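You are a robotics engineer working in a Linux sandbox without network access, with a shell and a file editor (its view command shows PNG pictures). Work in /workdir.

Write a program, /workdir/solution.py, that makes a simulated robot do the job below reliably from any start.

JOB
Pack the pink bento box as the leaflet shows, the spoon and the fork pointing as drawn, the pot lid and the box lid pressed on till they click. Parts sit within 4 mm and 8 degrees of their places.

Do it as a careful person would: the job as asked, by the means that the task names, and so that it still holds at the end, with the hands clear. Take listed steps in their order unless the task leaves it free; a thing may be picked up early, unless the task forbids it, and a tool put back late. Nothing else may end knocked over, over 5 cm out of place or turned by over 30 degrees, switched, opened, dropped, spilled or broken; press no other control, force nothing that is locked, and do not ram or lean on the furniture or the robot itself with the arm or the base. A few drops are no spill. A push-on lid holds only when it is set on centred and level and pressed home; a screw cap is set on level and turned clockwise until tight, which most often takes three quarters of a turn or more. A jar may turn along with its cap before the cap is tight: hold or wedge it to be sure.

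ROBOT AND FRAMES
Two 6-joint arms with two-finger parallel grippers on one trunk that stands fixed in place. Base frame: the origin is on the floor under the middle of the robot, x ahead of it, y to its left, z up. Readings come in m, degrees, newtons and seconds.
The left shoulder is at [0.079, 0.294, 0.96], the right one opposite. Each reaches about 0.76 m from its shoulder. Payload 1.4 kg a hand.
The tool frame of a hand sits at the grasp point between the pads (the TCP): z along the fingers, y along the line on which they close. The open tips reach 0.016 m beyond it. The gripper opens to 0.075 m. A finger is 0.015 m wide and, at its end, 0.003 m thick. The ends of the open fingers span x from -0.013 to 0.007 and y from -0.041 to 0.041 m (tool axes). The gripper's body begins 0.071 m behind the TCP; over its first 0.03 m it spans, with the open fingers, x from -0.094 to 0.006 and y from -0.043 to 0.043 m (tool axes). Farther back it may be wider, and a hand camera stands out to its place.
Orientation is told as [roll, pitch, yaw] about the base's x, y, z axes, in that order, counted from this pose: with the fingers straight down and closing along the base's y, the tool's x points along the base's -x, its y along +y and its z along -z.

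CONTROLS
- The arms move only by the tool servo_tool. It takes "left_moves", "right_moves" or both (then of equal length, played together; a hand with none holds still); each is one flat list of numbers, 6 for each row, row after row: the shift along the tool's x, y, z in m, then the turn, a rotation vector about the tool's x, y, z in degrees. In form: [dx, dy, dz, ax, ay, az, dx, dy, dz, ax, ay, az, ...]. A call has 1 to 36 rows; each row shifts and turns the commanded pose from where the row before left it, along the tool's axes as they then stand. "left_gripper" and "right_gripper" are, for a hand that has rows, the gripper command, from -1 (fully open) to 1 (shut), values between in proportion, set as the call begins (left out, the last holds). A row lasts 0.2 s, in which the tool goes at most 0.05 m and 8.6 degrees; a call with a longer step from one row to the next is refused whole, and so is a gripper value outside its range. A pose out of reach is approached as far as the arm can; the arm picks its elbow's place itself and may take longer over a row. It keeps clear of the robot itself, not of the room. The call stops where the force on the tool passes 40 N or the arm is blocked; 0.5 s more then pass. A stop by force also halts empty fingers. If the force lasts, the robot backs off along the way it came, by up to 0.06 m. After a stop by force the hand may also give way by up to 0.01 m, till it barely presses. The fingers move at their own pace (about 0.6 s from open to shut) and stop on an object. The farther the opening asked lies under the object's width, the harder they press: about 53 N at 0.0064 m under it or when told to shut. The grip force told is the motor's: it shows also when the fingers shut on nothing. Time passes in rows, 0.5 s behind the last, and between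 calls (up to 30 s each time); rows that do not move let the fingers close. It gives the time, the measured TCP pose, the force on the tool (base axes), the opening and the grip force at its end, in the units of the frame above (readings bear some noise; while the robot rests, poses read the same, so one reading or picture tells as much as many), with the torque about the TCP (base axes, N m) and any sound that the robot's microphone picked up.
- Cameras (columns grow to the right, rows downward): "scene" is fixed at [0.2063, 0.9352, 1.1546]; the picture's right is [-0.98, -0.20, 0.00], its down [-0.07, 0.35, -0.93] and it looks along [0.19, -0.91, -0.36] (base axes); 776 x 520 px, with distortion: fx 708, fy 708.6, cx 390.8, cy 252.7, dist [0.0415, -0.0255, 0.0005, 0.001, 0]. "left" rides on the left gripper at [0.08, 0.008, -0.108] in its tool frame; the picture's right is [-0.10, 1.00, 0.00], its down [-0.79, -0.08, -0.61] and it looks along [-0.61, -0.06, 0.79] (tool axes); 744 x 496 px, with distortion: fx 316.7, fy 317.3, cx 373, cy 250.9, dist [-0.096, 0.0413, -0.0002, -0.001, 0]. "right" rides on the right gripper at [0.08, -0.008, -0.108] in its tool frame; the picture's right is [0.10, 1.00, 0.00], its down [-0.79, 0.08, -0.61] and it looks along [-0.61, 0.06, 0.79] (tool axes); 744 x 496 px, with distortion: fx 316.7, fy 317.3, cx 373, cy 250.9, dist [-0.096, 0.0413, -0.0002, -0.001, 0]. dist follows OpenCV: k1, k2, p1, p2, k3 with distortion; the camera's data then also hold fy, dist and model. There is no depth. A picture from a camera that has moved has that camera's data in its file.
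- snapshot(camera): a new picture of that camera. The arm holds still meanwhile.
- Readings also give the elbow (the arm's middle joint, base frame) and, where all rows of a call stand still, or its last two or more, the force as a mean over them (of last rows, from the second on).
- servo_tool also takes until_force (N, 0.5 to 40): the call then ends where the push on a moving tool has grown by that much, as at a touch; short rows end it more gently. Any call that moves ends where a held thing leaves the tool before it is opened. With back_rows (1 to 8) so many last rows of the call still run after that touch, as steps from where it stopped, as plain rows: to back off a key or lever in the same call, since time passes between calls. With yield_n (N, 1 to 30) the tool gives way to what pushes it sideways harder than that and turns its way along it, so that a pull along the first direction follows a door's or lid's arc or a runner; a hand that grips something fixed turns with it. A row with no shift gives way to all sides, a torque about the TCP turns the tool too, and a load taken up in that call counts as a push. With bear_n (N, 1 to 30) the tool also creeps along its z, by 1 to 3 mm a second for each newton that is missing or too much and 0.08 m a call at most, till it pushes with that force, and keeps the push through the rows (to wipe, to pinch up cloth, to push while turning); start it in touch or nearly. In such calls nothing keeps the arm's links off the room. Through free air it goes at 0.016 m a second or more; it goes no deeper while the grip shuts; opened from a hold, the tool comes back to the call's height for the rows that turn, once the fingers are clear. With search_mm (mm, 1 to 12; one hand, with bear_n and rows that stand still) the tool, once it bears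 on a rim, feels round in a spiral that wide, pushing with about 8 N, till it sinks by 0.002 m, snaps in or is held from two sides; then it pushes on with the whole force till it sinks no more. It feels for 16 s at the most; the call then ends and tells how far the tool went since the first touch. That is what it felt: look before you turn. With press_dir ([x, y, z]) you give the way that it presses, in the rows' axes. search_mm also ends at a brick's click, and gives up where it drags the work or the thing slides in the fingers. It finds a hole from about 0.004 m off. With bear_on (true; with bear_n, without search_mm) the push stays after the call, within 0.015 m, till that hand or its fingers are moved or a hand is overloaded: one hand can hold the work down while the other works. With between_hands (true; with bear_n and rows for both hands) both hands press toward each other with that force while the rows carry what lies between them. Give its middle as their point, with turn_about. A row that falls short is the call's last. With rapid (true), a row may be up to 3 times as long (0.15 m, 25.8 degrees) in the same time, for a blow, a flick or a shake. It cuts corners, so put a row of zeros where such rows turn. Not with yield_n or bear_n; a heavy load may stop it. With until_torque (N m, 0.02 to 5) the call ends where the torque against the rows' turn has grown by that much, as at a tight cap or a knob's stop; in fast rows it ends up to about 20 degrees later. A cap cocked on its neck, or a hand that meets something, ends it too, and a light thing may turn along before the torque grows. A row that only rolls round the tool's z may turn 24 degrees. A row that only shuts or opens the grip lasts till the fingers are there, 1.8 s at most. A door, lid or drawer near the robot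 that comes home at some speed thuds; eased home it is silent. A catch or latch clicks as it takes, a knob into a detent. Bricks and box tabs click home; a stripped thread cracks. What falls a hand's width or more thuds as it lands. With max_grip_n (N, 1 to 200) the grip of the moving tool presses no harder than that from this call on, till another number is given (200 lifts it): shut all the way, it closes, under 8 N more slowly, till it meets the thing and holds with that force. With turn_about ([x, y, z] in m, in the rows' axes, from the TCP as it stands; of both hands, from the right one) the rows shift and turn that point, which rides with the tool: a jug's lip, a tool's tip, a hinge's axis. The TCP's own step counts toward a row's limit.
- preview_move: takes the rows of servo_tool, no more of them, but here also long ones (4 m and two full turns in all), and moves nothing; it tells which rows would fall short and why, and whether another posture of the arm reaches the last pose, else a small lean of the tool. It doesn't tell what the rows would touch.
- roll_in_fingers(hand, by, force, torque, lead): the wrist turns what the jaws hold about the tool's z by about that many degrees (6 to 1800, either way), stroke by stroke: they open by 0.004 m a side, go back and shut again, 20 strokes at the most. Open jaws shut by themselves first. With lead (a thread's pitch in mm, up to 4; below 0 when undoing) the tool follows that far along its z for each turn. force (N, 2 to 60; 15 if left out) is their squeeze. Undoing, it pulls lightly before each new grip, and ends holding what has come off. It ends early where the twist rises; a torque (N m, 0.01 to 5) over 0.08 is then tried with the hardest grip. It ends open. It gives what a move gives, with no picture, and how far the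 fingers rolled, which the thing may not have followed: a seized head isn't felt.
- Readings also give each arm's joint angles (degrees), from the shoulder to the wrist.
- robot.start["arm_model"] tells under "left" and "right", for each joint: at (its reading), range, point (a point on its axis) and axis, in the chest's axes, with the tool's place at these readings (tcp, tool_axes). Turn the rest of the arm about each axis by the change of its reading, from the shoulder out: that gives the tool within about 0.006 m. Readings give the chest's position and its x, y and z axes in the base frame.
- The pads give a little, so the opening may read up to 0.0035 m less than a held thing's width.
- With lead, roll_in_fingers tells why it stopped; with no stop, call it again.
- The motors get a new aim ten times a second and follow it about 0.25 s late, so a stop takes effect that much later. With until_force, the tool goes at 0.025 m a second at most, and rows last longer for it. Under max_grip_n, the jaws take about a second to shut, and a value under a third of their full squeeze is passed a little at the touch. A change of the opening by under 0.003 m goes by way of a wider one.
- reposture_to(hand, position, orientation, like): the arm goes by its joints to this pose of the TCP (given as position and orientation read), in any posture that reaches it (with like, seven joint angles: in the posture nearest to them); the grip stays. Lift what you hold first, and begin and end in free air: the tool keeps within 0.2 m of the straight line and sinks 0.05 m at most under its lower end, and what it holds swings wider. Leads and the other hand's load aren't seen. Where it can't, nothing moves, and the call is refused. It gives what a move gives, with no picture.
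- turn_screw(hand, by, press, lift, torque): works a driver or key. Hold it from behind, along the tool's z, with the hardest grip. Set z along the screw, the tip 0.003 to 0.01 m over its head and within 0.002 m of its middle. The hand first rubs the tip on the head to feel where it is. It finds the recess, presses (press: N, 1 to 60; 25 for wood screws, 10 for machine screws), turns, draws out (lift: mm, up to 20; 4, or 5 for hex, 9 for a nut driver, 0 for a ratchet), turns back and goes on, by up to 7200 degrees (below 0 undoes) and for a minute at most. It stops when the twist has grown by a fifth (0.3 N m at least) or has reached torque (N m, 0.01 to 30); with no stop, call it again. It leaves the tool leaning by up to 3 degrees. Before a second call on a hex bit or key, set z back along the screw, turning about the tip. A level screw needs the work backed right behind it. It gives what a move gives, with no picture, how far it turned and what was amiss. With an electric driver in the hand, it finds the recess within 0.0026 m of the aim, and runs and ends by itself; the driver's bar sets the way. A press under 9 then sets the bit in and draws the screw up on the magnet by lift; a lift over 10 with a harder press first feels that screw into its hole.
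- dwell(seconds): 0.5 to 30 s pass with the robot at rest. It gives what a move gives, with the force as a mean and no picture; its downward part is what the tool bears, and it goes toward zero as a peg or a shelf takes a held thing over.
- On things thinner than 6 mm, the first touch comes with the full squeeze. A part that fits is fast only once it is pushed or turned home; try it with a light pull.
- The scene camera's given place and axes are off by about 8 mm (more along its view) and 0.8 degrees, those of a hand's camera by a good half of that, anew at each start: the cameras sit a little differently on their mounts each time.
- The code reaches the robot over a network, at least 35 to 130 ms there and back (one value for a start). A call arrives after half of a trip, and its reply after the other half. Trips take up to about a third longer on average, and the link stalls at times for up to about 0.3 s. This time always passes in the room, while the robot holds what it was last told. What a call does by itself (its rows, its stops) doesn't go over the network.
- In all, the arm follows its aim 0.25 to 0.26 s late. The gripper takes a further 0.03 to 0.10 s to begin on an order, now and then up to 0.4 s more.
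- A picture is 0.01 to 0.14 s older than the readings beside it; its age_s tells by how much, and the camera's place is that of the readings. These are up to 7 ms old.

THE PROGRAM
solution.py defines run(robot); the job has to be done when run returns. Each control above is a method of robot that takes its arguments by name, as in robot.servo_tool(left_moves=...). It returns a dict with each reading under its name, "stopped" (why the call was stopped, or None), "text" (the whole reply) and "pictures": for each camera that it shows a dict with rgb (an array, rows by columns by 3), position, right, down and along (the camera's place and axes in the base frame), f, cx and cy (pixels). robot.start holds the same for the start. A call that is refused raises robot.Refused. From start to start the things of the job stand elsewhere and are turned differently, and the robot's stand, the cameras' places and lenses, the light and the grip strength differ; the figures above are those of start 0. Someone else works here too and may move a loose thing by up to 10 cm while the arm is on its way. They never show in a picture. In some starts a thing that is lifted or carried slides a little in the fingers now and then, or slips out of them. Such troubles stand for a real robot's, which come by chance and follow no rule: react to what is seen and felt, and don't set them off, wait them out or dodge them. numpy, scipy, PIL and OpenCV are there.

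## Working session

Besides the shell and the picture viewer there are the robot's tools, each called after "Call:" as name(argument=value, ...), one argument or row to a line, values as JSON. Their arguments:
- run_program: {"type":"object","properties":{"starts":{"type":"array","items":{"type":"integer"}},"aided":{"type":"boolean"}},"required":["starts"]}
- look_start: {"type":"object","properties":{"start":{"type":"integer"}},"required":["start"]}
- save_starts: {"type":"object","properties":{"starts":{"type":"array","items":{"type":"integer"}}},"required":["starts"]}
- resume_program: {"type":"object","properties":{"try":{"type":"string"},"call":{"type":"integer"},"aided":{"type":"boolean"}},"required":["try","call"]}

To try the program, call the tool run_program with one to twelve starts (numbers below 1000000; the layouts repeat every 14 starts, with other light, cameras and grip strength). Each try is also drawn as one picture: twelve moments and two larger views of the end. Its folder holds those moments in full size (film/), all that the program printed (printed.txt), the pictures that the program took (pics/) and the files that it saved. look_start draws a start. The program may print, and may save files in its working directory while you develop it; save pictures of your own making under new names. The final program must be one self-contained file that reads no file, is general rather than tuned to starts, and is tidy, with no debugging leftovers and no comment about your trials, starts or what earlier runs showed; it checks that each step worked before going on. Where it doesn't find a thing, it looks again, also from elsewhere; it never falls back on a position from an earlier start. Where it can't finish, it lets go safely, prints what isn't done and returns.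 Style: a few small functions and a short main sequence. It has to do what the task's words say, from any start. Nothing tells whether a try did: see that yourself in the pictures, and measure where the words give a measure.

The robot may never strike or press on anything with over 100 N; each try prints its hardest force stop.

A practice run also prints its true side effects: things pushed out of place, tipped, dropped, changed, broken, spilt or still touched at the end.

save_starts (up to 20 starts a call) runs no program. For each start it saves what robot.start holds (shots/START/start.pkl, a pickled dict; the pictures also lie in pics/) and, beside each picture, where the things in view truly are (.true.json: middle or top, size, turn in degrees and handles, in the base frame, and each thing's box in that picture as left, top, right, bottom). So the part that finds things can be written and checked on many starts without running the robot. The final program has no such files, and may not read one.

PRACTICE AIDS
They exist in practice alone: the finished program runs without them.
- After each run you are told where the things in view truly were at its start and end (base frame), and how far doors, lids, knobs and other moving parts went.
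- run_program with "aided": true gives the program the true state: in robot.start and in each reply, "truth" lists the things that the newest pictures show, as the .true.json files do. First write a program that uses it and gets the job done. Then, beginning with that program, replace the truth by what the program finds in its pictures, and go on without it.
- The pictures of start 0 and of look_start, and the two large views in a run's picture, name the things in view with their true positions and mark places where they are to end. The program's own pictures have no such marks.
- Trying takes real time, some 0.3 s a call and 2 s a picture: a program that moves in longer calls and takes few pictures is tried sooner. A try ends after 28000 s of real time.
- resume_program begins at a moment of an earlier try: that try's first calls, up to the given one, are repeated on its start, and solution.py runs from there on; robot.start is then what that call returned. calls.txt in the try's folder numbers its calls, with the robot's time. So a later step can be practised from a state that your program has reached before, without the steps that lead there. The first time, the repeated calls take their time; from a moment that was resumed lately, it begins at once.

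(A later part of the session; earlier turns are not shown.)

```bash
cd /workdir/tmp; cat src/a_geom.py src/b_shapes.py
```

```text
"""Packs the bento box as the leaflet shows.

Poses are 4x4 matrices and lengths are metres. A thing's frame lies in the middle of its
underside. Things are found by fitting their outlines to pictures of the hand cameras.
"""
from collections import namedtuple
from functools import cache
from itertools import islice, product

import cv2
import numpy as np
from numpy.linalg import inv, norm
from scipy.optimize import least_squares
from scipy.spatial import ConvexHull
from scipy.spatial.transform import Rotation

MM = 0.001
TABLE = 0.745
WORK_AREA = (0.17, 0.95, 0.7)  # nearest and farthest x, widest y
UP = np.array([0.0, 0.0, 1.0])
DOWNWARD = np.diag([-1.0, 1.0, -1.0, 1.0])


# ---------------------------------------------------------------- geometry

def frame(x=0.0, y=0.0, z=0.0, roll=0.0, pitch=0.0, yaw=0.0):
    pose = np.eye(4)
    pose[:3, :3] = Rotation.from_euler('xyz', [roll, pitch, yaw], degrees=True).as_matrix()
    pose[:3, 3] = x, y, z
    return pose


def motion(step):
    """The pose for a shift and a rotation vector."""
    pose = np.eye(4)
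    pose[:3, :3] = cv2.Rodrigues(np.array(step[3:], float))[0]
    pose[:3, 3] = step[:3]
    return pose


def step_of(pose):
    return np.r_[pose[:3, 3], Rotation.from_matrix(pose[:3, :3]).as_rotvec()]


def apply(pose, points):
    return np.asarray(points) @ pose[:3, :3].T + pose[:3, 3]


def unit(vectors):
    return vectors / (norm(vectors, axis=-1, keepdims=True) + 1e-12)


def wrap(degrees, period=360):
    return (degrees + period / 2) % period - period / 2


def yaw_of(pose):
    return np.degrees(np.arctan2(pose[1, 0] - pose[0, 1], pose[0, 0] + pose[1, 1]))


def slant(pose):
    return np.degrees(np.arccos(np.clip(pose[2, 2], -1, 1)))


def levelled(pose):
    return frame(*pose[:3, 3], yaw=yaw_of(pose))


def pointing(x, y, z, yaw, tilt=0.0, lean=0.0):
    """A tool pose: the fingers point down, tilted ahead and leaning to the left."""
    return frame(x, y, z, yaw=yaw) @ frame(roll=lean) @ frame(pitch=-tilt) @ DOWNWARD


def angles_of(tool):
    """Yaw, tilt and lean of a tool pose."""
    yaw, lean, pitch = Rotation.from_matrix((tool @ DOWNWARD)[:3, :3]).as_euler('ZXY', degrees=True)
    return np.array([yaw, -pitch, lean])


def raised(pose, height):
    return frame(z=height) @ pose


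def ring(length, width, radius, z, x=0.0, y=0.0, steps=10):
    """A level rounded rectangle, anticlockwise; given in mm."""
    angle = np.radians(np.arange(4)[:, None] * 90 + np.linspace(0, 90, steps if radius else 1))
    corner = np.array([[1, 1], [-1, 1], [-1, -1], [1, -1]]) * [length / 2 - radius, width / 2 - radius]
    xy = corner[:, None] + radius * np.stack([np.cos(angle), np.sin(angle)], -1) + [x, y]
    return np.c_[xy.reshape(-1, 2), np.full(angle.size, z)] * MM


def disc(diameter, z):
    return ring(diameter, diameter, diameter / 2, z)


def solid(corners):
    """The 22 planes, repeated as needed, that bound a convex body with few faces."""
    return np.resize(np.unique(ConvexHull(corners).equations.round(6), axis=0), (22, 4))


def block(length, width, radius, low, high, x=0.0, y=0.0):
    return solid(np.vstack([ring(length, width, radius, z, x, y, steps=5) for z in (low, high)]))


def walls(length, width, radius, thickness, height):
    rings = [ring(length - 2 * cut, width - 2 * cut, radius - cut, z, steps=3) for cut in (0, thickness) for z in (0, height)]
    return [solid(np.vstack([r[[i - 1, i]] for r in rings])) for i in range(12) if norm(rings[0][i] - rings[0][i - 1]) > MM]


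def gap(solids, points):
    """About how far each point lies outside the nearest of the solids."""
    return (points @ solids[..., :3].reshape(-1, 3).T + solids[..., 3].ravel()).reshape(
        *points.shape[:-1], *solids.shape[:2]).max(-1).min(-1)


def blocked(solids, eye, points):
    """Whether a solid stands between the eye and each point."""
    start = solids @ np.r_[eye, 1]
    end = np.tensordot(np.c_[points + 4 * MM * unit(eye - points), np.ones(len(points))], solids, (1, 2))
    cross = start / (start - end + 1e-12)
    enter = np.where(start > 0, np.where(end > 0, 9, cross), 0).max(2)
    leave = np.where((start <= 0) & (end > 0), cross, 1).min(2)
    return (enter < leave).any(1)


# ---------------------------------------------------------------- the things

ANY = (-999, 999)
COLOURS = {  # ranges of hue (degrees), saturation and value
    'pink': ((-45, 12), (0.14, 9), (0.15, 9)),
    'teal': ((60, 196), (0.15, 9), (0.12, 9)),
    'blue': ((170, 250), (0.18, 9), (0.08, 9)),
    'green': ((52, 190), (0.3, 9), (0.07, 9)),
    'yellow': ((33, 64), (0.58, 9), (0.12, 9)),
    'lemon': ((37, 64), (0.62, 9), (0.12, 9)),
    'orange': ((17, 35), (0.68, 9), (0.2, 9)),
    'red': ((-30, 20), (0.62, 9), (0.12, 9)),
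    'wood': ((16, 42), (0.2, 0.65), (0.3, 9)),
    'cream': (ANY, (-9, 0.4), (0.2, 9)),
    'white': (ANY, (-9, 0.3), (0.22, 9)),
    'dark': (ANY, ANY, (-9, 0.32)),
    'black': (ANY, ANY, (-9, 0.2)),
}
WOOD = np.array([1.0, 0.797, 0.58])

# An edge is the 'outline' of a convex body, a given 'border' of a coloured patch,
# or the 'rim' or 'inner' edge of the top of a wall.
Edge = namedtuple('Edge', 'kind colour corners')
# size and corner radius in mm; period: the turn in degrees after which it looks the same
Kind = namedtuple('Kind', 'size corner period colours edges')


def body(colour, *rings):
    return Edge('outline', colour, np.vstack(rings))


def prism(colour, length, width, radius, low, high, x=0.0, bevel=0.0):
    return body(colour, *[ring(length - 2 * cut, width - 2 * cut, radius - cut, z, x) for cut, z in
                          ((bevel, low), (0, low + bevel), (0, high - bevel), (bevel, high))])


def handle(colour):
    return prism(colour, 86, 14, 7, 0, 11.6, x=18.3, bevel=1.5)


SHEET = frame(x=-0.1255, roll=63) @ frame(y=0.1485)  # the leaflet's face, from under its last drawing
KINDS = {
    'box': Kind((176, 116, 58), 18, 180, ['pink'], [
        body('pink', ring(173, 113, 16.5, 0), ring(176, 116, 18, 1.5), ring(176, 116, 18, 58)),
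        Edge('rim', 'pink', ring(176, 116, 18, 58)), Edge('inner', 'pink', ring(170, 110, 15, 58))]),
    'long divider': Kind((109, 11, 36), 0, 180, ['white'], [prism('white', 109, 3, 0, 0, 36)]),
    'short divider': Kind((82, 3, 36), 0, 180, ['teal'], [prism('teal', 82, 3, 0, 0, 36)]),
    'roll': Kind((34, 34, 28), 17, 0, ['black', 'white'], [
        prism('black', 33.8, 33.8, 16.9, 0, 28, bevel=0.5), Edge('border', 'white', disc(30.8, 28))]),
    'pot': Kind((32, 32, 21), 16, 0, ['white', 'black'], [
        prism('white', 32, 32, 16, 0, 21, bevel=0.6), Edge('inner', 'white', disc(26, 21))]),
    'cup': Kind((44, 44, 22), 22, 0, ['lemon'], [
        body('lemon', disc(35.5, 0), disc(43.5, 22)), Edge('inner', 'lemon', disc(39.5, 22))]),
    'pot lid': Kind((34, 34, 16), 17, 0, ['green'], [
        body('green', disc(24, 0), disc(34, 6), disc(34, 13.5), disc(30, 15.5))]),
    'tomato': Kind((27, 27, 24), 13.5, 0, ['red'], [
        body('red', *[disc(27 * np.cos(a), 12 + 12.5 * np.sin(a)) for a in np.radians(np.arange(-75, 76, 15))])]),
    'deck': Kind((168, 108, 17), 14, 180, ['cream'], [body('cream', ring(168, 108, 14, 3))]),
    'fork': Kind((122, 22, 12), 7, 360, ['orange'], [handle('orange'), prism('orange', 37, 22, 0, 4.5, 8, x=-42.5)]),
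    'spoon': Kind((123, 26, 12), 7, 360, ['blue'], [
        handle('blue'), body('blue', disc(25.5, 7.5) * [1.45, 1, 1] - [43 * MM, 0, 0])]),
    'lid': Kind((185, 125, 27), 22, 180, ['teal'], [
        body('teal', ring(184, 124, 22, 0), ring(184, 124, 22, 8.5), ring(176, 116, 18, 12.5)),
        body('white', ring(52, 16, 8, 12.5), ring(52, 16, 8, 25.3), ring(49, 13, 6.5, 26.8))]),
    'blue tray': Kind((260, 300, 14), 17, 180, ['blue'], [prism('blue', 260, 300, 17, 0, 13, bevel=1.5)]),
    'yellow tray': Kind((260, 300, 12), 17, 180, ['yellow'], [prism('yellow', 260, 300, 17, 0, 11.5, bevel=1.5)]),
    'leaflet': Kind((101, 32, 72), 0, 360, ['teal'], [body('teal', apply(SHEET, ring(101, 69.5, 12, 0, 125.5, -102)))]),
}
SOLIDS = {name: [block(*kind.size[:2], kind.corner, 0, kind.size[2])] for name, kind in KINDS.items()} | {
    'box': walls(176, 116, 18, 3, 58),
    'long divider': [block(109, 3, 0, 0, 36), block(8, 11, 0, 0, 36)],
    'cup': walls(44, 44, 22, 2, 22),
    'deck': [block(168, 108, 14, 0, 3), block(44, 6, 0, 0, 17),
             *[block(4, 3, 0, 0, 9, x, y) for x, y in product((-16, 16), (-39.5, -20.5, 20.5, 39.5))]],
    'fork': [block(86, 14, 7, 0, 12, x=18.3), block(37, 22, 0, 0, 8, x=-42.5)],
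    'spoon': [block(86, 14, 7, 0, 12, x=18.3), block(37, 26, 12, 0, 8, x=-43)],
    'lid': [block(184, 124, 22, 0, 12.5), block(52, 16, 8, 0, 27)],
    'blue tray': walls(260, 300, 17, 5, 13),
    'yellow tray': walls(260, 300, 17, 5, 12),
    'leaflet': [block(420, 297, 0, -120, 0) @ inv(SHEET)],
}


class Thing:
    def __init__(self, name, pose):
        self.name, self.kind, self.pose = name, KINDS[name], pose

    def solids(self):
        return np.array(SOLIDS[self.name]) @ inv(self.pose)

    def corners(self):
        if self.name == 'leaflet':
            return apply(self.pose @ SHEET, ring(430, 300, 0, 0))
        return apply(self.pose, np.vstack([edge.corners for edge in self.kind.edges]))
```

```bash
cd /workdir/tmp; cat src/b2_arm.py src/c_vision.py
```

```text
# ---------------------------------------------------------------- the arms' build

SHOULDER_AHEAD, UPPER_ARM, FOREARM, WRIST_LINK = 0.02, 0.264, 0.2523, 0.0742
WRIST_IN_TOOL = np.array([-0.044, 0.0, -0.1665])
JOINT_RANGES = np.array([[-26, 175], [16, 158], [-72, 99.5], [-85, 85], [-113, 113]])  # rise, bend, wrist, swing, roll
OPEN = 0.075
# Slices through one finger in tool axes and mm: z, x from and to, thickness at these two
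FINGER = [(16, -5.4, 6.8, 2.5, 2.8), (-11, -29, 7, 5, 7.4), (-35, -50, 7.2, 12, 17.2), (-48, -88, 7.3, 16, 22.5),
          (-58, -88, 7.4, 27, 27)]
PALM = [((-95, 7), (-45, 45), (-100, -58)), ((-100, -15), (-32, 32), (-200, -100)), ((70, 102), (-22, 22), (-130, -100))]
Posture = namedtuple('Posture', 'slack bend points axes')


def posture(base, tool):
    """At a tool pose: the degrees left to a joint limit, the elbow's bend, and the joints' points and axes."""
    wrist = apply(tool, WRIST_IN_TOOL)
    out = unit((wrist - base) * [1, 1, 0])
    side = np.array([-out[1], out[0], 0])
    swing = tool[:3, 2] @ side
    link = unit(tool[:3, 2] - swing * side)
    shoulder, knuckle = base + SHOULDER_AHEAD * out, wrist - WRIST_LINK * link
    span = knuckle - shoulder
    cosine = (span @ span - UPPER_ARM ** 2 - FOREARM ** 2) / (2 * UPPER_ARM * FOREARM)
    bend = np.arccos(np.clip(cosine, -1, 1))
    rise = np.arctan2(span[2], span @ out) + np.arctan2(FOREARM * np.sin(bend), UPPER_ARM + FOREARM * np.cos(bend))
    elbow = shoulder + UPPER_ARM * (np.cos(rise) * out + np.sin(rise) * UP)
    hinge = np.cross(link, side)
    angles = np.degrees([rise, bend, rise - bend - np.arctan2(link[2], link @ out), np.arcsin(swing),
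                         np.arctan2(hinge @ tool[:3, 1], -hinge @ tool[:3, 0])])
    slack = min((angles - JOINT_RANGES[:, 0]).min(), (JOINT_RANGES[:, 1] - angles).min())
    return Posture(slack, angles[1], np.array([base, shoulder, elbow, knuckle, wrist, wrist]),
                   np.array([UP, side, side, side, hinge, tool[:3, 2]]))


def hand_parts(opening):
    """The eight corners of each convex part of a hand, in tool axes."""
    slices = [np.array([(back, 0, z), (back, thin, z), (front, 0, z), (front, thick, z)]) * MM + [0, opening / 2, 0]
              for z, back, front, thin, thick in FINGER]
    fingers = [np.vstack(pair) * [1, side, 1] for pair in zip(slices, slices[1:]) for side in (1, -1)]
    return fingers + [np.array(list(product(*spans)))[[0, 2, 4, 6, 1, 3, 5, 7]] * MM for spans in PALM]


@cache
def hand_points(opening):
    """Points along the edges of a hand's parts, closest together near the fingertips."""
    ends = [(0, 4), (1, 5), (2, 6), (3, 7), (0, 2), (1, 3), (4, 6), (5, 7)]
    return np.vstack([np.linspace(part[a], part[b], 14 if i < 4 and a % 2 and a + 4 == b else 5)
                      for i, part in enumerate(hand_parts(opening)) for a, b in ends])


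# ---------------------------------------------------------------- vision

Fit = namedtuple('Fit', 'pose score seen covariance')


def doubt(across, height, slanting, turning):
    """The covariance of a pose that may be off by so many mm and degrees."""
    return np.diag(np.r_[np.array([across, across, height]) * MM, np.radians([slanting, slanting, turning])] ** 2)


def tint(rgb, colour):
    """How well each pixel has the named colour, from 0 to 1."""
    hsv = cv2.cvtColor(np.clip(rgb / 255, 0, 1).astype('f4'), cv2.COLOR_RGB2HSV)
    values = (hsv[..., 0] + 60) % 360 - 60, hsv[..., 1], hsv[..., 2]
    result = 1
    for value, (low, high), soft in zip(values, COLOURS[colour], (4, 0.08, 0.06)):
        result = result * np.clip(np.minimum(value - low, high - value) / soft + 0.5, 0, 1)
    return result


class View:
    """A picture of a hand camera, with the camera's pose and the pixels that are hidden."""

    def __init__(self, picture, pose, gains=1):
        self.rgb = (picture['rgb'] * gains).astype('f4')
        self.focal = np.array([picture['f'], picture['fy']])
        self.centre = np.array([picture['cx'], picture['cy']])
        self.dist = np.array(picture['dist'], float)
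        self.pose = pose
        self.free = np.zeros(self.rgb.shape[:2], 'u1')
        self.free[4:-4, 4:-4] = 1
        self.blockers = np.zeros((0, 22, 4))
        self.layers = {}

    def layer(self, colour):
        if colour not in self.layers:
            self.layers[colour] = tint(self.rgb, colour)
        return self.layers[colour]

    def project(self, points):
        local = apply(inv(self.pose), points)
        xy = local[..., :2] / np.maximum(local[..., 2:], 1e-3)
        x, y = xy[..., 0], xy[..., 1]
        k1, k2, p1, p2, _ = self.dist
        r2 = np.minimum(x * x + y * y, 4)
        shear = 2 * np.clip(x * y, -2, 2)
        bent = xy * (1 + k1 * r2 + k2 * r2 * r2)[..., None] + np.stack(
            [p1 * shear + p2 * (r2 + 2 * np.minimum(x * x, 4)), p2 * shear + p1 * (r2 + 2 * np.minimum(y * y, 4))], -1)
        return np.clip(bent * self.focal + self.centre, -5000, 5000)

    def read(self, layer, pixels):
        column, row = np.moveaxis(np.rint(pixels).astype(int), -1, 0)
        return layer[np.clip(row, 0, layer.shape[0] - 1), np.clip(column, 0, layer.shape[1] - 1)]

    def sees(self, points, others=()):
        inside = (abs(self.project(points) - self.centre) < self.centre - 12).all(1)
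        return inside & ~blocked(np.concatenate([self.blockers, *others]), self.pose[:3, 3], points)

    def hide(self, corners):
        """Leaves what this convex body covers out of searches."""
        hull = cv2.convexHull(self.project(outline(corners, self.pose[:3, 3])[0]).astype('i4'))
        cv2.fillConvexPoly(self.free, hull, 0)
        cv2.polylines(self.free, [hull], True, 0, 7)


def trace(corners, eye, most=300):
    """Points along a closed line, evenly spaced as seen from the eye, and its direction there."""
    edges = np.roll(corners, -1, 0) - corners
    sight = unit(corners - eye)
    length = norm(np.roll(sight, -1, 0) - sight, axis=1) + 1e-9
    end = np.cumsum(length)
    count = int(np.clip(end[-1] / 0.008, 32, most))
    at = (np.arange(count) + 0.5) * end[-1] / count
    i = np.searchsorted(end, at)
    return corners[i] + edges[i] * (1 - (end[i] - at) / length[i])[:, None], unit(edges[i])


def outline(corners, eye, most=300):
    """The silhouette of a convex body, anticlockwise as seen from the eye."""
    ahead = unit(unit(corners - eye).mean(0))
    side = unit(np.cross(ahead, [0.31, 0.17, 0.93]))
    local = (corners - eye) @ np.c_[side, np.cross(side, ahead), ahead]
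    flat = local[:, :2] / np.maximum(local[:, 2:], 1e-3)
    return trace(corners[cv2.convexHull(flat.astype('f4'), returnPoints=False).ravel()], eye, most)


def edge_marks(view, pose, edge, reach, others):
    """Scans across one edge of a model. Gives its points, their normals, and the marks on each scan."""
    eye = (inv(pose) @ view.pose)[:3, 3]
    points, along = (outline if edge.kind == 'outline' else trace)(edge.corners, eye)
    if edge.kind == 'rim':
        facing = (np.cross(along, UP) * unit(eye - points)).sum(1) > 0.12
        points, along = points[facing], along[facing]
    pixels = view.project(apply(pose, points))
    tangent = unit(view.project(apply(pose, points + 1e-4 * along)) - pixels)
    shown = view.sees(apply(pose, points), others)
    points, pixels, tangent = points[shown], pixels[shown], tangent[shown]
    normal = tangent[:, ::-1] * [-1, 1]
    offset = np.arange(-reach - 2.5, reach + 2.6, 0.5)
    if not len(points):
        return points, normal, *np.zeros((2, 0, len(offset) - 10)), shown
    scan = pixels[:, None] + normal[:, None] * offset[:, None]
    rgb = sum(cv2.remap(view.rgb, (scan + k * tangent[:, None]).astype('f4'), None, cv2.INTER_CUBIC,
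                        borderMode=cv2.BORDER_REPLICATE) for k in (-1, 0, 1)) / 3
    member = tint(rgb, edge.colour)
    inside, outside = member[:, 1:-9], member[:, 9:-1]
    light = (np.maximum(rgb, 0) / 255) ** 2.2
    change = (light[:, 2:] - light[:, :-2])[:, 3:-3]
    if edge.kind in ('outline', 'border'):
        steep, plausible = norm(change, axis=2), inside * (1 - 0.97 * outside)
    elif edge.kind == 'rim':
        steep, plausible = np.maximum(-change.sum(2), 0) / 1.7, 0.7 * inside * outside
    else:
        steep, plausible = norm(change, axis=2), 0.7 * outside
    before, peak, after = steep[:, :-2], steep[:, 1:-1], steep[:, 2:]
    faint = 0.055 * (abs(rgb).max(2)[:, 5:-5] / 255 + 0.17) ** 2.2
    weight = plausible * (peak >= before) * (peak > after) * peak ** 2 / (peak ** 2 + faint ** 2)
    place = offset[5:-5] + 0.25 * np.clip((before - after) / np.minimum(before - 2 * peak + after, -1e-9), -1, 1)
    weight *= view.read(view.free, scan[:, 5:-5]) >= view.read(view.free, pixels)[:, None]
    return points, normal, place + (pixels * normal).sum(1)[:, None], weight, shown


def fit(view, edges, guess, covariance, reach=12, others=()):
    """Refines a pose till the model's edges lie on the picture's.

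    The covariance is that of the guess, along and about its own axes; others are solids in the way.
    """
    prior = inv(covariance)
    pose = guess
    for span in [s for s in (48, 24, 24, 12, 12, 6, 3, 2) if s <= reach]:
        marks = [edge_marks(view, pose, e, span, others) for e in edges if span < 12 or e.kind in ('outline', 'border')]
        points, normal, place, weight, shown = map(np.concatenate, zip(*marks))
        if len(points) < 8:
            return Fit(guess, 0.0, 0.0, covariance)
        for blur in span * np.array([0.6, 0.45, 0.35, 0.3]):
            across = [(view.project(apply(pose, points + 1e-5 * d)) * normal).sum(1) for d in np.eye(4, 3, -1)]
            slope = (np.array(across[1:]) - across[0]).T / 1e-5
            jacobian = np.c_[slope, np.cross(points, slope)]
            miss = place - across[0][:, None]
            match = weight * np.exp(-0.5 * (miss / blur) ** 2)
            share = match / (match.sum(1, keepdims=True) + 0.1) / (0.8 + 0.5 * blur) ** 2
            information = jacobian.T @ (jacobian * share.sum(1, keepdims=True)) + prior
            pull = jacobian.T @ (share * miss).sum(1) - prior @ step_of(inv(guess) @ pose)
            pose = pose @ motion(np.linalg.solve(information, pull))
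    score = np.minimum((weight * np.exp(-0.5 * miss ** 2)).max(1) / 0.6, 1).mean()
    return Fit(pose, score, shown.mean(), inv(information))


def candidates(view, kind, centre, radius):
    """Upright poses near the centre where the thing's colour fills its footprint, the best first."""
    bodies = [edge.corners for edge in kind.edges if edge.colour == kind.colours[0] and edge.kind == 'outline']
    step = np.clip(kind.size[0] / 30, 2.5, 8) * MM
    half = int(kind.size[0] * 0.75 * MM / step) + 4
    radius += half * step
    x = np.arange(max(centre[0] - radius, WORK_AREA[0]), min(centre[0] + radius, WORK_AREA[1]), step)
    y = np.arange(max(centre[1] - radius, -WORK_AREA[2]), min(centre[1] + radius, WORK_AREA[2]), step)
    grid = np.stack(np.meshgrid(x, y, [centre[2]]), -1)[:, :, 0]
    layer = np.max([view.layer(colour) for colour in kind.colours], 0)
    filled = shown = 1
    for height in (bodies[0][:, 2].min() + 4 * MM, bodies[0][:, 2].max() - 4 * MM):
        pixels = view.project(grid + UP * height).astype('f4')
        filled = np.minimum(filled, cv2.remap(layer, pixels, None, cv2.INTER_LINEAR))
        shown = np.minimum(shown, cv2.remap(view.free, pixels, None, cv2.INTER_NEAREST))
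    signed = ((2 * filled - 1) * shown).astype('f4')
    yaws, scores = np.arange(0, kind.period or 1, 6), []
    for yaw in yaws:
        shape = np.zeros((2 * half + 1,) * 2, 'u1')
        for corners in bodies:
            cells = apply(frame(yaw=yaw), corners)[:, :2] / step + half
            cv2.fillConvexPoly(shape, cv2.convexHull(np.rint(16 * cells).astype('i4')), 1, shift=4)
        inside = (shape - cv2.erode(shape, None, iterations=3)).astype('f4')
        outside = (cv2.dilate(shape, None, iterations=3) - cv2.dilate(shape, None)).astype('f4')
        scores.append(cv2.filter2D(signed, -1, inside / inside.sum() - outside / outside.sum(),
                                   borderType=cv2.BORDER_CONSTANT) / 2)
    scores = np.array(scores) * (norm(grid - centre, axis=2) < radius - half * step)
    while scores.max() > 0.25:
        turn, row, column = np.unravel_index(scores.argmax(), scores.shape)
        yield frame(*grid[row, column], yaw=yaws[turn])
        near = norm(grid - grid[row, column], axis=2) < max(0.02, kind.size[0] * MM / 3)
        scores[(abs(wrap(yaws - yaws[turn])) < (90 if kind.period == 360 else 999))[:, None, None] & near] = 0
```

```bash
cd /workdir/tmp; cat src/d_arm.py src/e_scene.py src/e2_scene.py src/f_plan.py
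```

```text
# ---------------------------------------------------------------- an arm

TRAVEL_HEIGHT = TABLE + 0.135
FRICTION = np.radians([0.12, 0.78, 0.4, 0.4, 0.3, 0.35])  # how far a moving joint trails its command
STIFFNESS = np.array([80, 80, 80, 10, 10, 10])  # N m a radian
SAG = 0.05  # radians that the shoulder gives for each metre of reach
Shot = namedtuple('Shot', 'arm picture hands')  # hands: each arm's read pose and opening


class Trouble(Exception):
    """A step did not work."""


class Arm:
    """One arm with its camera. Poses are true ones, unless they are called read."""

    def __init__(self, robot, name, state):
        self.robot, self.name, self.state = robot, name, state
        self.side = 1 if name == 'left' else -1
        self.base = np.array([0.06, 0.3 * self.side, 0.96])
        along, right = unit(np.array([[-0.609, -0.06 * self.side, 0.791], [-0.0977 * self.side, 0.9952, 0]]))
        self.mount = frame(0.08, 0.008 * self.side, -0.108)
        self.mount[:3, :3] = Rotation.from_matrix(np.c_[right, np.cross(along, right), along]).as_matrix()
        self.errors = np.r_[np.zeros(9), SAG]  # of the joints' readings, a shift, and the sag
        self.trail = np.zeros(6)  # how far the joints are behind their commands
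        self.gains = np.ones(3)
        self.other = None

    def reading(self, what):
        return self.state[f'{self.name}_{what}']

    @property
    def read_pose(self):
        return frame(*self.reading('position'), *self.reading('orientation')) @ DOWNWARD

    @property
    def pose(self):
        return self.corrected(self.read_pose)

    @property
    def opening(self):
        return self.reading('gripper_width')

    def leverage(self, read):
        """How each of the errors shifts and turns the tool."""
        *_, points, axes = posture(self.base, read)
        joints = np.r_[np.cross(axes, read[:3, 3] - points).T, axes.T]
        return np.c_[joints, np.eye(6, 3), joints[:, 1] * (norm((points[3] - points[1])[:2]) - 0.25)]

    def corrected(self, read, change=None):
        change = self.leverage(read) @ self.errors if change is None else change
        pose = motion(change) @ read
        pose[:3, 3] = read[:3, 3] + change[:3]
        return pose

    def aim(self, pose):
        """What the readings tell when the tool is truly at the pose."""
        read = pose
        for _ in range(3):
            read = self.corrected(pose, -self.leverage(read) @ self.errors)
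        return read

    def posture(self, pose):
        return posture(self.base, self.corrected(pose, -self.leverage(pose) @ self.errors))

    def drawn_in(self, pose):
        """The pose, moved toward the shoulder till the arm reaches it with ease."""
        inward = frame(*unit((self.base - pose[:3, 3]) * [1, 1, 0]) * 0.005)
        for steps in range(50):
            nearer = np.linalg.matrix_power(inward, steps) @ pose
            if self.posture(nearer).slack > 5:
                return nearer
        return pose

    def send(self, rows, opening=None, **options):
        if opening is not None:
            options[f'{self.name}_gripper'] = float(np.clip(1 - 2 * opening / OPEN, -1, 1))
        for first in range(0, len(rows), 36):
            moves = np.ravel(rows[first:first + 36]).tolist()
            self.state.update(self.robot.servo_tool(**{f'{self.name}_moves': moves}, **options))
            if self.state['stopped']:
                return False
        return True

    def joint_step(self, start, end):
        change = np.r_[(end - start)[:3, 3], step_of(end @ inv(start))[3:]]
        return np.linalg.lstsq(self.leverage(start)[:, :6], change, 1e-3)[0]

    def command(self, read):
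        """What to command for the joints to come to rest at a pose."""
        return self.corrected(read, self.leverage(read)[:, :6] @ self.trail)

    def follow(self, *poses, stride=0.045, touching=False, push=0, **options):
        """Moves in straight lines, allowing for the joints' friction; tells whether nothing stopped it.

        Where it may be touching something, a miss is not taken for a drift. It ends pushing down by so many N.
        """
        reached = self.read_pose
        commands = [self.command(reached)]
        for goal in map(self.aim, poses):
            load = -push * self.leverage(goal)[2, :6] / STIFFNESS
            self.trail = FRICTION * np.clip((self.joint_step(reached, goal) + load) / (0.3 * FRICTION), -1, 1)
            commands += [self.command(reached)] * (len(poses) == 1)
            self.trail += load
            commands.append(self.command(goal))
            reached = goal
        rows = []
        for start, end in zip(commands, commands[1:]):
            step = step_of(inv(start) @ end)
            count = int(max(norm(step[:3]) / stride, np.degrees(norm(step[3:])) / 8)) + 1
            rows += [np.r_[step[:3] @ motion(step * i / count)[:3, :3], np.degrees(step[3:])] / count for i in range(count)]
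        done = self.send(rows, **options)
        miss = self.joint_step(self.read_pose, reached)
        self.trail = done * (self.trail + (miss if touching or push else 0.4 * np.clip(miss, -FRICTION, FRICTION)))
        return done

    def polar(self, pose):
        x, y, _ = pose[:3, 3] - self.base
        return np.r_[np.hypot(x, y), np.arctan2(y, x), pose[2, 3], angles_of(pose)]

    def travel(self, *goals, **options):
        """Goes up, round the shoulder above all things, and down through the goals."""
        start, end = self.polar(self.pose), self.polar(goals[0])
        above = [np.r_[p[:2], max(p[2], TRAVEL_HEIGHT), p[3:]] for p in (start, end)]
        if abs(start[1] - end[1]) > 0.15:
            above[1:1] = [np.r_[min(p[0], 0.5), p[1:]] for p in above]
        way = [p for a, b in zip(above, above[1:])
               for p in np.linspace(a, b, int((abs(b - a) / [0.04, 0.08, 0.04, 7, 7, 7]).max()) + 2)[:-1]]
        way = [pointing(self.base[0] + r * np.cos(a), self.base[1] + r * np.sin(a), *rest) for r, a, *rest in way + above[-1:]]
        return self.follow(*map(self.drawn_in, way), *goals, **options)

    def park(self):
        rest = pointing(0.25, 0.33 * self.side, 1.0, 0, 10)
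        if norm(step_of(inv(rest) @ self.pose)) > 0.05:
            self.travel(rest, opening=OPEN)

    def shoot(self):
        picture = self.robot.snapshot(camera=self.name)['pictures'][self.name]
        return Shot(self, picture, {arm: (arm.read_pose, arm.opening) for arm in (self, self.other)})

    def view(self, shot=None):
        """A new picture, or the given one, with both hands marked as being in the way."""
        shot = shot or self.shoot()
        tools = {arm: arm.corrected(read) for arm, (read, _) in shot.hands.items()}
        view = View(shot.picture, tools[self] @ self.mount, self.gains)
        parts = [apply(tools[arm], part) for arm, (_, opening) in shot.hands.items() for part in hand_parts(opening)]
        parts = [part for part in parts if apply(inv(view.pose), part)[:, 2].min() > 0.01]
        view.blockers = np.array([solid(part) for part in parts])
        for part in parts:
            view.hide(part)
        return view


# ---------------------------------------------------------------- calibration

SURVEY = [(0.27, 0.36, 1.02, 10, 0), (0.45, 0.36, 1.03, 8, 20), (0.43, 0.17, 1.03, -25, 20),
          (0.58, 0.2, 0.93, -70, 20), (0.46, 0.08, 0.9, -55, 10), (0.39, 0.25, 1.0, -75, 10), (0.28, 0.15, 1.02, -35, 3)]  # of the left hand: x, y, z, yaw, tilt
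FINGER_OUTLINE = np.array([(7.25, 21.2, -45), (6.95, 7.44, -11.2), (6.8, 2.76, 16), (6.8, 0, 16), (-5.4, 0, 16),
                           (-31.1, 0.9, -14)]) * MM + [0, OPEN / 2, 0]
LANDMARKS = ['box', 'deck', 'lid', 'blue tray', 'yellow tray']
MIDDLE = np.array([0.5, 0.0, TABLE + 2 * MM])


def calibrate_camera(arm, shots):
    """Finds how the camera sits from the outlines of the open fingers, and its colour cast from the table."""
    picture = dict(shots[0].picture, rgb=np.mean([shot.picture['rgb'] for shot in shots], 0))
    edges = [Edge('border', 'dark', apply(inv(arm.mount), (FINGER_OUTLINE * [1, side, 1])[::side])) for side in (1, -1)]
    view = View(picture, np.eye(4), 150 / np.median(picture['rgb'].max(2)))
    fits = [fit(view, edges, frame(x, y), doubt(5, 5, 0.3, 0.3)) for x, y in product((-0.006, 0, 0.006), repeat=2)]
    arm.mount = arm.mount @ inv(max(fits, key=lambda f: f.score).pose)
    view = arm.view(shots[0])
    table = np.array(list(product(np.arange(0.33, 0.7, 0.005), np.arange(-0.3, 0.55, 0.005) * arm.side, [TABLE])))
    colours = view.read(view.rgb, view.project(table[view.sees(table)]))
    colours = colours[tint(colours[None], 'wood')[0] > 0.5]
    gains = WOOD / np.median(colours / colours[:, :1], 0)
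    arm.gains = gains / gains.max()


def quality(found):
    return found.score * min(found.seen / 0.8, 1)


def sightings(view, name, covariance, centre=MIDDLE, radius=0.7, most=3):
    kind = KINDS[name]
    return [fit(view, kind.edges, guess, covariance, 12 if kind.size[0] > 100 else 6)
            for guess in islice(candidates(view, kind, centre, radius), most)]


Sighting = namedtuple('Sighting', 'name pose arm read leverage relative weight')


def landmarks(shots):
    """For each large thing, the good fits that agree with each other."""
    seen = {}
    for shot in shots:
        arm, view, read = shot.arm, shot.arm.view(shot), shot.hands[shot.arm][0]
        for name in LANDMARKS:
            best = max(sightings(view, name, doubt(20, 15, 4, 8), most=2), key=quality, default=None)
            if best and quality(best) > 0.68 and best.seen > 0.6:
                weight = np.linalg.cholesky(inv(4 * best.covariance + doubt(1, 1, 0.25, 0.25))).T
                seen.setdefault(name, []).append(
                    Sighting(name, best.pose, arm, read, arm.leverage(read), inv(arm.corrected(read)) @ best.pose, weight))
    return {name: max(([b for b in group if norm((a.pose - b.pose)[:2, 3]) < 0.06
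                        and abs(wrap(yaw_of(a.pose) - yaw_of(b.pose), 180)) < 12] for a in group), key=len)
            for name, group in seen.items()}


def calibrate_arms(arms, shots):
    """Finds the joints' errors with which the large things lie level and alike in all pictures."""
    seen = landmarks(shots)

    def misfit(values):
        errors, misses = dict(zip(arms, values[:20].reshape(2, 10))), []
        for name, (x, y, turn) in zip(seen, values[20:].reshape(-1, 3)):
            pose = frame(x, y, TABLE + 4 * MM * (name in ('deck', 'lid')), yaw=np.degrees(turn))
            for _, _, arm, read, leverage, relative, weight in seen[name]:
                miss = inv(arm.corrected(read, leverage @ errors[arm]) @ relative) @ pose
                misses.append(weight @ step_of(miss if miss[0, 0] > 0 else miss @ frame(yaw=180)))
        misses = np.concatenate(misses)
        priors = [np.r_[error[:6] / np.radians([0.5, 0.5, 0.7, 4, 3, 3]), resting[arm] @ error / (2.5 * MM), 3 * error[9] / SAG - 3]
                  for arm, error in errors.items()]
        return np.concatenate([misses / (1 + (misses / 2) ** 2) ** 0.3, *priors])

    resting = {arm: arm.leverage(pointing(0.3, arm.base[1], 0.97, 0))[:3] for arm in arms}
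    places = [np.r_[group[0].pose[:2, 3], np.radians(yaw_of(group[0].pose))] for group in seen.values()]
    values = least_squares(misfit, np.concatenate([arm.errors for arm in arms] + places), x_scale=0.01, max_nfev=25).x
    for arm, errors in zip(arms, values[:20].reshape(2, 10)):
        arm.errors = errors


# ---------------------------------------------------------------- the scene

SEARCH_ORDER = ['leaflet', 'blue tray', 'yellow tray', 'box', 'lid', 'deck', 'roll', 'tomato', 'cup', 'short divider',
                'pot lid', 'fork', 'spoon', 'pot', 'long divider']
FAR_AWAY = block(1, 1, 0, 0, 1)[None]


def bear_side(view, box, others):
    """Evidence that the bear, which is yellower than the box, is on the wall toward -y."""
    evidence = 0
    for turn in (0, 180):
        wall = box.pose @ frame(yaw=turn) @ frame(y=-0.058, z=0.028)
        eye = (inv(wall) @ view.pose)[:3, 3]
        spots = apply(wall, [(x + dx, 0, dz) for x in (0, -0.03, 0.03) for dx, dz in product((-0.004, 0, 0.004), repeat=2)])
        if -eye[1] > 0.15 * norm(eye) and view.sees(spots, [others]).all():
            red, green, blue = view.read(view.rgb, view.project(spots)).reshape(3, 9, 3).mean(1).T
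            hue = 60 * (green - blue) / np.maximum(red - np.minimum(green, blue), 1)
            evidence += (-1 if turn else 1) * -eye[1] / norm(eye) ** 2 * np.clip(hue[0] - hue[1:].mean() - 6, -6, 6)
    return evidence


class Scene:
    """The arms, and the things as they were last seen."""

    def __init__(self, robot):
        state = dict(robot.start)
        self.arms = left, right = [Arm(robot, name, state) for name in ('left', 'right')]
        left.other, right.other = right, left
        self.things = []

    def named(self, name):
        return [thing for thing in self.things if thing.name == name]

    @property
    def box(self):
        return self.named('box')[0]

    def solids(self, near, within, *but):
        """The solids of the things about a point."""
        return np.concatenate([FAR_AWAY] + [
            thing.solids() for thing in self.things if thing not in but and
            (thing.name == 'leaflet' or norm(thing.pose[:2, 3] - near[:2]) < within + thing.kind.size[0] * 0.8 * MM)])

    def vacant(self, pose, *but):
        trays = self.named('blue tray') + self.named('yellow tray')
        return gap(self.solids(pose[:3, 3], 0.1, *trays, *but), pose[None, :3, 3] + 3 * MM * UP)[0] > 4 * MM

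    def standing(self, pose):
        """The pose set upright on the table or on a tray."""
        on_tray = any((abs((inv(tray.pose) @ pose)[:2, 3]) < [0.13, 0.15]).all()
                      for tray in self.named('blue tray') + self.named('yellow tray'))
        return frame(*pose[:2, 3], TABLE + 4 * MM * on_tray, yaw=yaw_of(pose))

    def tour(self, poses):
        shots = []
        for arm in self.arms:
            arm.other.park()
            for x, y, z, yaw, tilt in poses:
                arm.travel(pointing(x, y * arm.side, z, yaw * arm.side, tilt), opening=OPEN)
                shots.append(arm.shoot())
            arm.park()
        return shots

    def gather(self, views, name):
        """Adds the things of a kind that are still missing and that the pictures agree on."""
        missing = (4 if name == 'roll' else 1) - len(self.named(name))
        found = [(quality(f) ** 4 / norm(f.pose[:3, 3] - view.pose[:3, 3]) ** 2, f) for view in views if missing
                 for f in sightings(view, name, doubt(10, 3, 0.7, 6), most=missing + 2) if quality(f) > 0.5]

        def support(pose):
            return [(weight, f.pose) for weight, f in found if norm(f.pose[:2, 3] - pose[:2, 3]) < 0.018
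                    and abs(wrap(yaw_of(f.pose) - yaw_of(pose), KINDS[name].period or 1)) < 20]

        for _, best in sorted(found, key=lambda item: -item[0] - sum(weight for weight, _ in support(item[1].pose))):
            if missing and quality(best) > 0.6 and ('tray' in name or self.vacant(best.pose)):
                weights, poses = zip(*support(best.pose))
                pose = frame(*np.average(poses, 0, weights)[:3, 3], yaw=yaw_of(best.pose))
                self.things.append(Thing(name, self.standing(pose)))
                missing -= 1

    def take_stock(self, shots):
        views = [shot.arm.view(shot) for shot in shots]
        for name in SEARCH_ORDER:
            self.gather(views, name)
            for thing, view in product(self.named(name), views):
                if name in ('leaflet', 'box', 'lid', 'deck', 'roll'):
                    view.hide(thing.corners())
        return views

    def orient_box(self, views):
        box = self.box
        if sum(bear_side(view, box, self.solids(box.pose[:3, 3], 0.2, box)) for view in views) < 0:
            box.pose = box.pose @ frame(yaw=180)


# ---------------------------------------------------------------- planning

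HOVER = 0.06
# How a thing is held: width in mm, grip in N, how far the closing fingers may twist and tip it,
# and spots for the fingertips in its frame (x, y, z in mm, heading)
Hold = namedtuple('Hold', 'width force twist tip spots')
HOLDS = {
    'box': Hold(3, 40, 0, 0, [(0, 56.5, 43, 0), (0, -56.5, 43, 0), (86.5, 0, 43, 90), (-86.5, 0, 43, 90)]),
    'long divider': Hold(3, 40, 50, 7, [(-27, 0, 22, 0)]),
    'short divider': Hold(3, 40, 30, 7, [(0, 0, 22, 0)]),
    'roll': Hold(34, 10, 0, 0, [(0, 0, 16, 0)]),
    'pot': Hold(32, 15, 0, 0, [(0, 0, 8, 0)]),
    'cup': Hold(43, 10, 0, 0, [(0, 0, 11, 0)]),
    'pot lid': Hold(34, 20, 0, 0, [(0, 0, 4, 0)]),
    'tomato': Hold(27, 8, 0, 0, [(0, 0, 6, 0)]),
    'deck': Hold(6, 40, 0, 7, [(0, 0, 5, 0)]),
    'fork': Hold(14, 25, 30, 7, [(0, 0, 2.5, 0)]),
    'spoon': Hold(14, 25, 30, 7, [(0, 0, 2.5, 0)]),
    'lid': Hold(16, 40, 10, 7, [(0, 0, 14.5, 0)]),
}
# A way to hold a thing that is at a given pose: the tool goes to pose @ turn @ grasp
Way = namedtuple('Way', 'cost arm grasp turn opening')
Move = namedtuple('Move', 'cost pick place')


def cost_of(option):
    return option.cost


def grasps(name):
    """Tool poses in the thing's frame, each with its spot and its cost."""
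    for (x, y, z, heading), back, tilt in product(HOLDS[name].spots, (0, 180), range(0, 61, 5)):
        if KINDS[name].period or not back:
            height = z + 4 * np.cos(np.radians(tilt)) + 6.8 * np.sin(np.radians(tilt))
            spot = frame(yaw=back) @ frame(x * MM, y * MM, height * MM)
            yield spot @ pointing(0, 0, 0, heading, tilt) @ frame(z=-0.012), spot, ((tilt - 18) / 25) ** 2


def turns(name, picking):
    """The turns of a thing that do no harm, each with its cost and the hand's opening, the cheapest first."""
    hold, period = HOLDS[name], KINDS[name].period
    if picking and period:
        angles = product(range(-hold.twist, hold.twist + 1, 10), {0, hold.tip, -hold.tip})
        options = [(4 * (yaw / (hold.twist + 1)) ** 2 + abs(yaw) / 10 + abs(roll) / 4, frame(roll=roll, yaw=yaw), abs(yaw) * 0.6)
                   for yaw, roll in angles]
    else:
        options = [(0, frame(yaw=yaw), 0) for yaw in range(0, 360, 360 if name == 'box' else period or 10)]
    margins = ((0, 22), (2, 8)) if picking else ((0, 4),)
    return sorted(((cost + extra, turn, min((hold.width + wider + margin) * MM, OPEN))
                   for (cost, turn, wider), (extra, margin) in product(options, margins)), key=lambda item: item[0])


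def strain(arm, tool, points, solids, care):
    """How awkward a tool pose is: near the joints' limits, near other things, or unsteady with a straight arm."""
    slack, bend, *_ = arm.posture(tool)
    if slack < 2 or arm.posture(raised(tool, HOVER)).slack < 0:
        return np.inf
    hand = apply(tool, points)
    room = min(gap(solids, hand).min(), hand[points[:, 2] < -0.04, 2].min() - TABLE - 4 * MM) / MM
    return ((max(20 - slack, 0) / 9) ** 2 + 2 / slack + care * (max(80 - bend, 0) / 25) ** 2
            + (max(8 - room, 0) / 4) ** 2 + 3 * max(-room, 0))


def ways(scene, thing, pose, picking):
    """For each arm and grasp, the best way to pick the thing up from the pose, or to set it down there."""
    solids, options, result = scene.solids(pose[:3, 3], 0.2, thing), turns(thing.name, picking), []
    for arm, (grasp, spot, cost) in product(scene.arms, grasps(thing.name)):
        best = Way(np.inf, arm, grasp, None, None)
        for extra, turn, opening in options:
            if cost + extra + 0.05 >= best.cost:
                break
            turn = spot @ turn @ inv(spot) if picking else turn
            total = cost + extra + strain(arm, pose @ turn @ grasp, hand_points(opening), solids, 0.2 if picking else 1)
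            best = min(best, Way(total, arm, grasp, turn, opening), key=cost_of)
        result.append(best)
    return result


def best_move(picks, places):
    return min((Move(pick.cost + place.cost, pick, place) for pick, place in zip(picks, places)), key=cost_of)


def free_pose(scene, thing, yaws, wanted, ignored=()):
    """An upright pose on the table or on a tray, with room about it, near the wanted place and the first yaw."""
    step = 5 * MM
    grid = np.stack(np.meshgrid(np.arange(0.18, 0.7, step), np.arange(-0.55, 0.55, step), [TABLE + 9 * MM]), -1)[:, :, 0]
    table = ConvexHull(np.vstack([other.corners()[:, :2] for other in scene.things if other.name != 'leaflet'])).equations
    room = np.minimum(np.array([gap(scene.solids(MIDDLE, 1, thing, *ignored), row) for row in grid[:, None].reshape(10, -1, 3)]).reshape(
        grid.shape[:2]), 0.02 - (grid[..., :2] @ table[:, :2].T + table[:, 2]).max(2)).astype('f4')
    costs = []
    for yaw in yaws:
        shape = np.zeros((51, 51), 'u1')
        cells = apply(frame(yaw=yaw), ring(*thing.kind.size[:2], thing.kind.corner, 0))[:, :2] / step + 25
        cv2.fillConvexPoly(shape, np.rint(cells).astype('i4'), 1)
        least = cv2.erode(room, shape, borderValue=0)
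        costs.append(norm(grid[..., :2] - wanted, axis=2) + abs(yaw - yaws[0]) * MM - 3 * np.minimum(least, 0.035) + (least < 6 * MM))
    turn, row, column = np.unravel_index(np.argmin(costs), np.shape(costs))
    return scene.standing(frame(*grid[row, column], yaw=yaws[turn]))


def plan(scene, thing, goal):
    """The move to the goal, or to a stop on the way where the thing can be taken anew; and that stop."""
    picks, places = ways(scene, thing, thing.pose, True), ways(scene, thing, goal, False)
    best, stop = best_move(picks, places), None
    total = best.cost
    for y, yaw in product((0.15, -0.15, 0), range(0, thing.kind.period or 1, 45)):
        if total > min(picks, key=cost_of).cost + min(places, key=cost_of).cost + 5:
            pose = free_pose(scene, thing, [yaw], (0.41, y))
            first = best_move(picks, ways(scene, thing, pose, False))
            if first.cost + 4 < total:
                cost = first.cost + best_move(ways(scene, thing, pose, True), places).cost + 4
                if cost < total:
                    best, stop, total = first, pose, cost
    return best, stop
```

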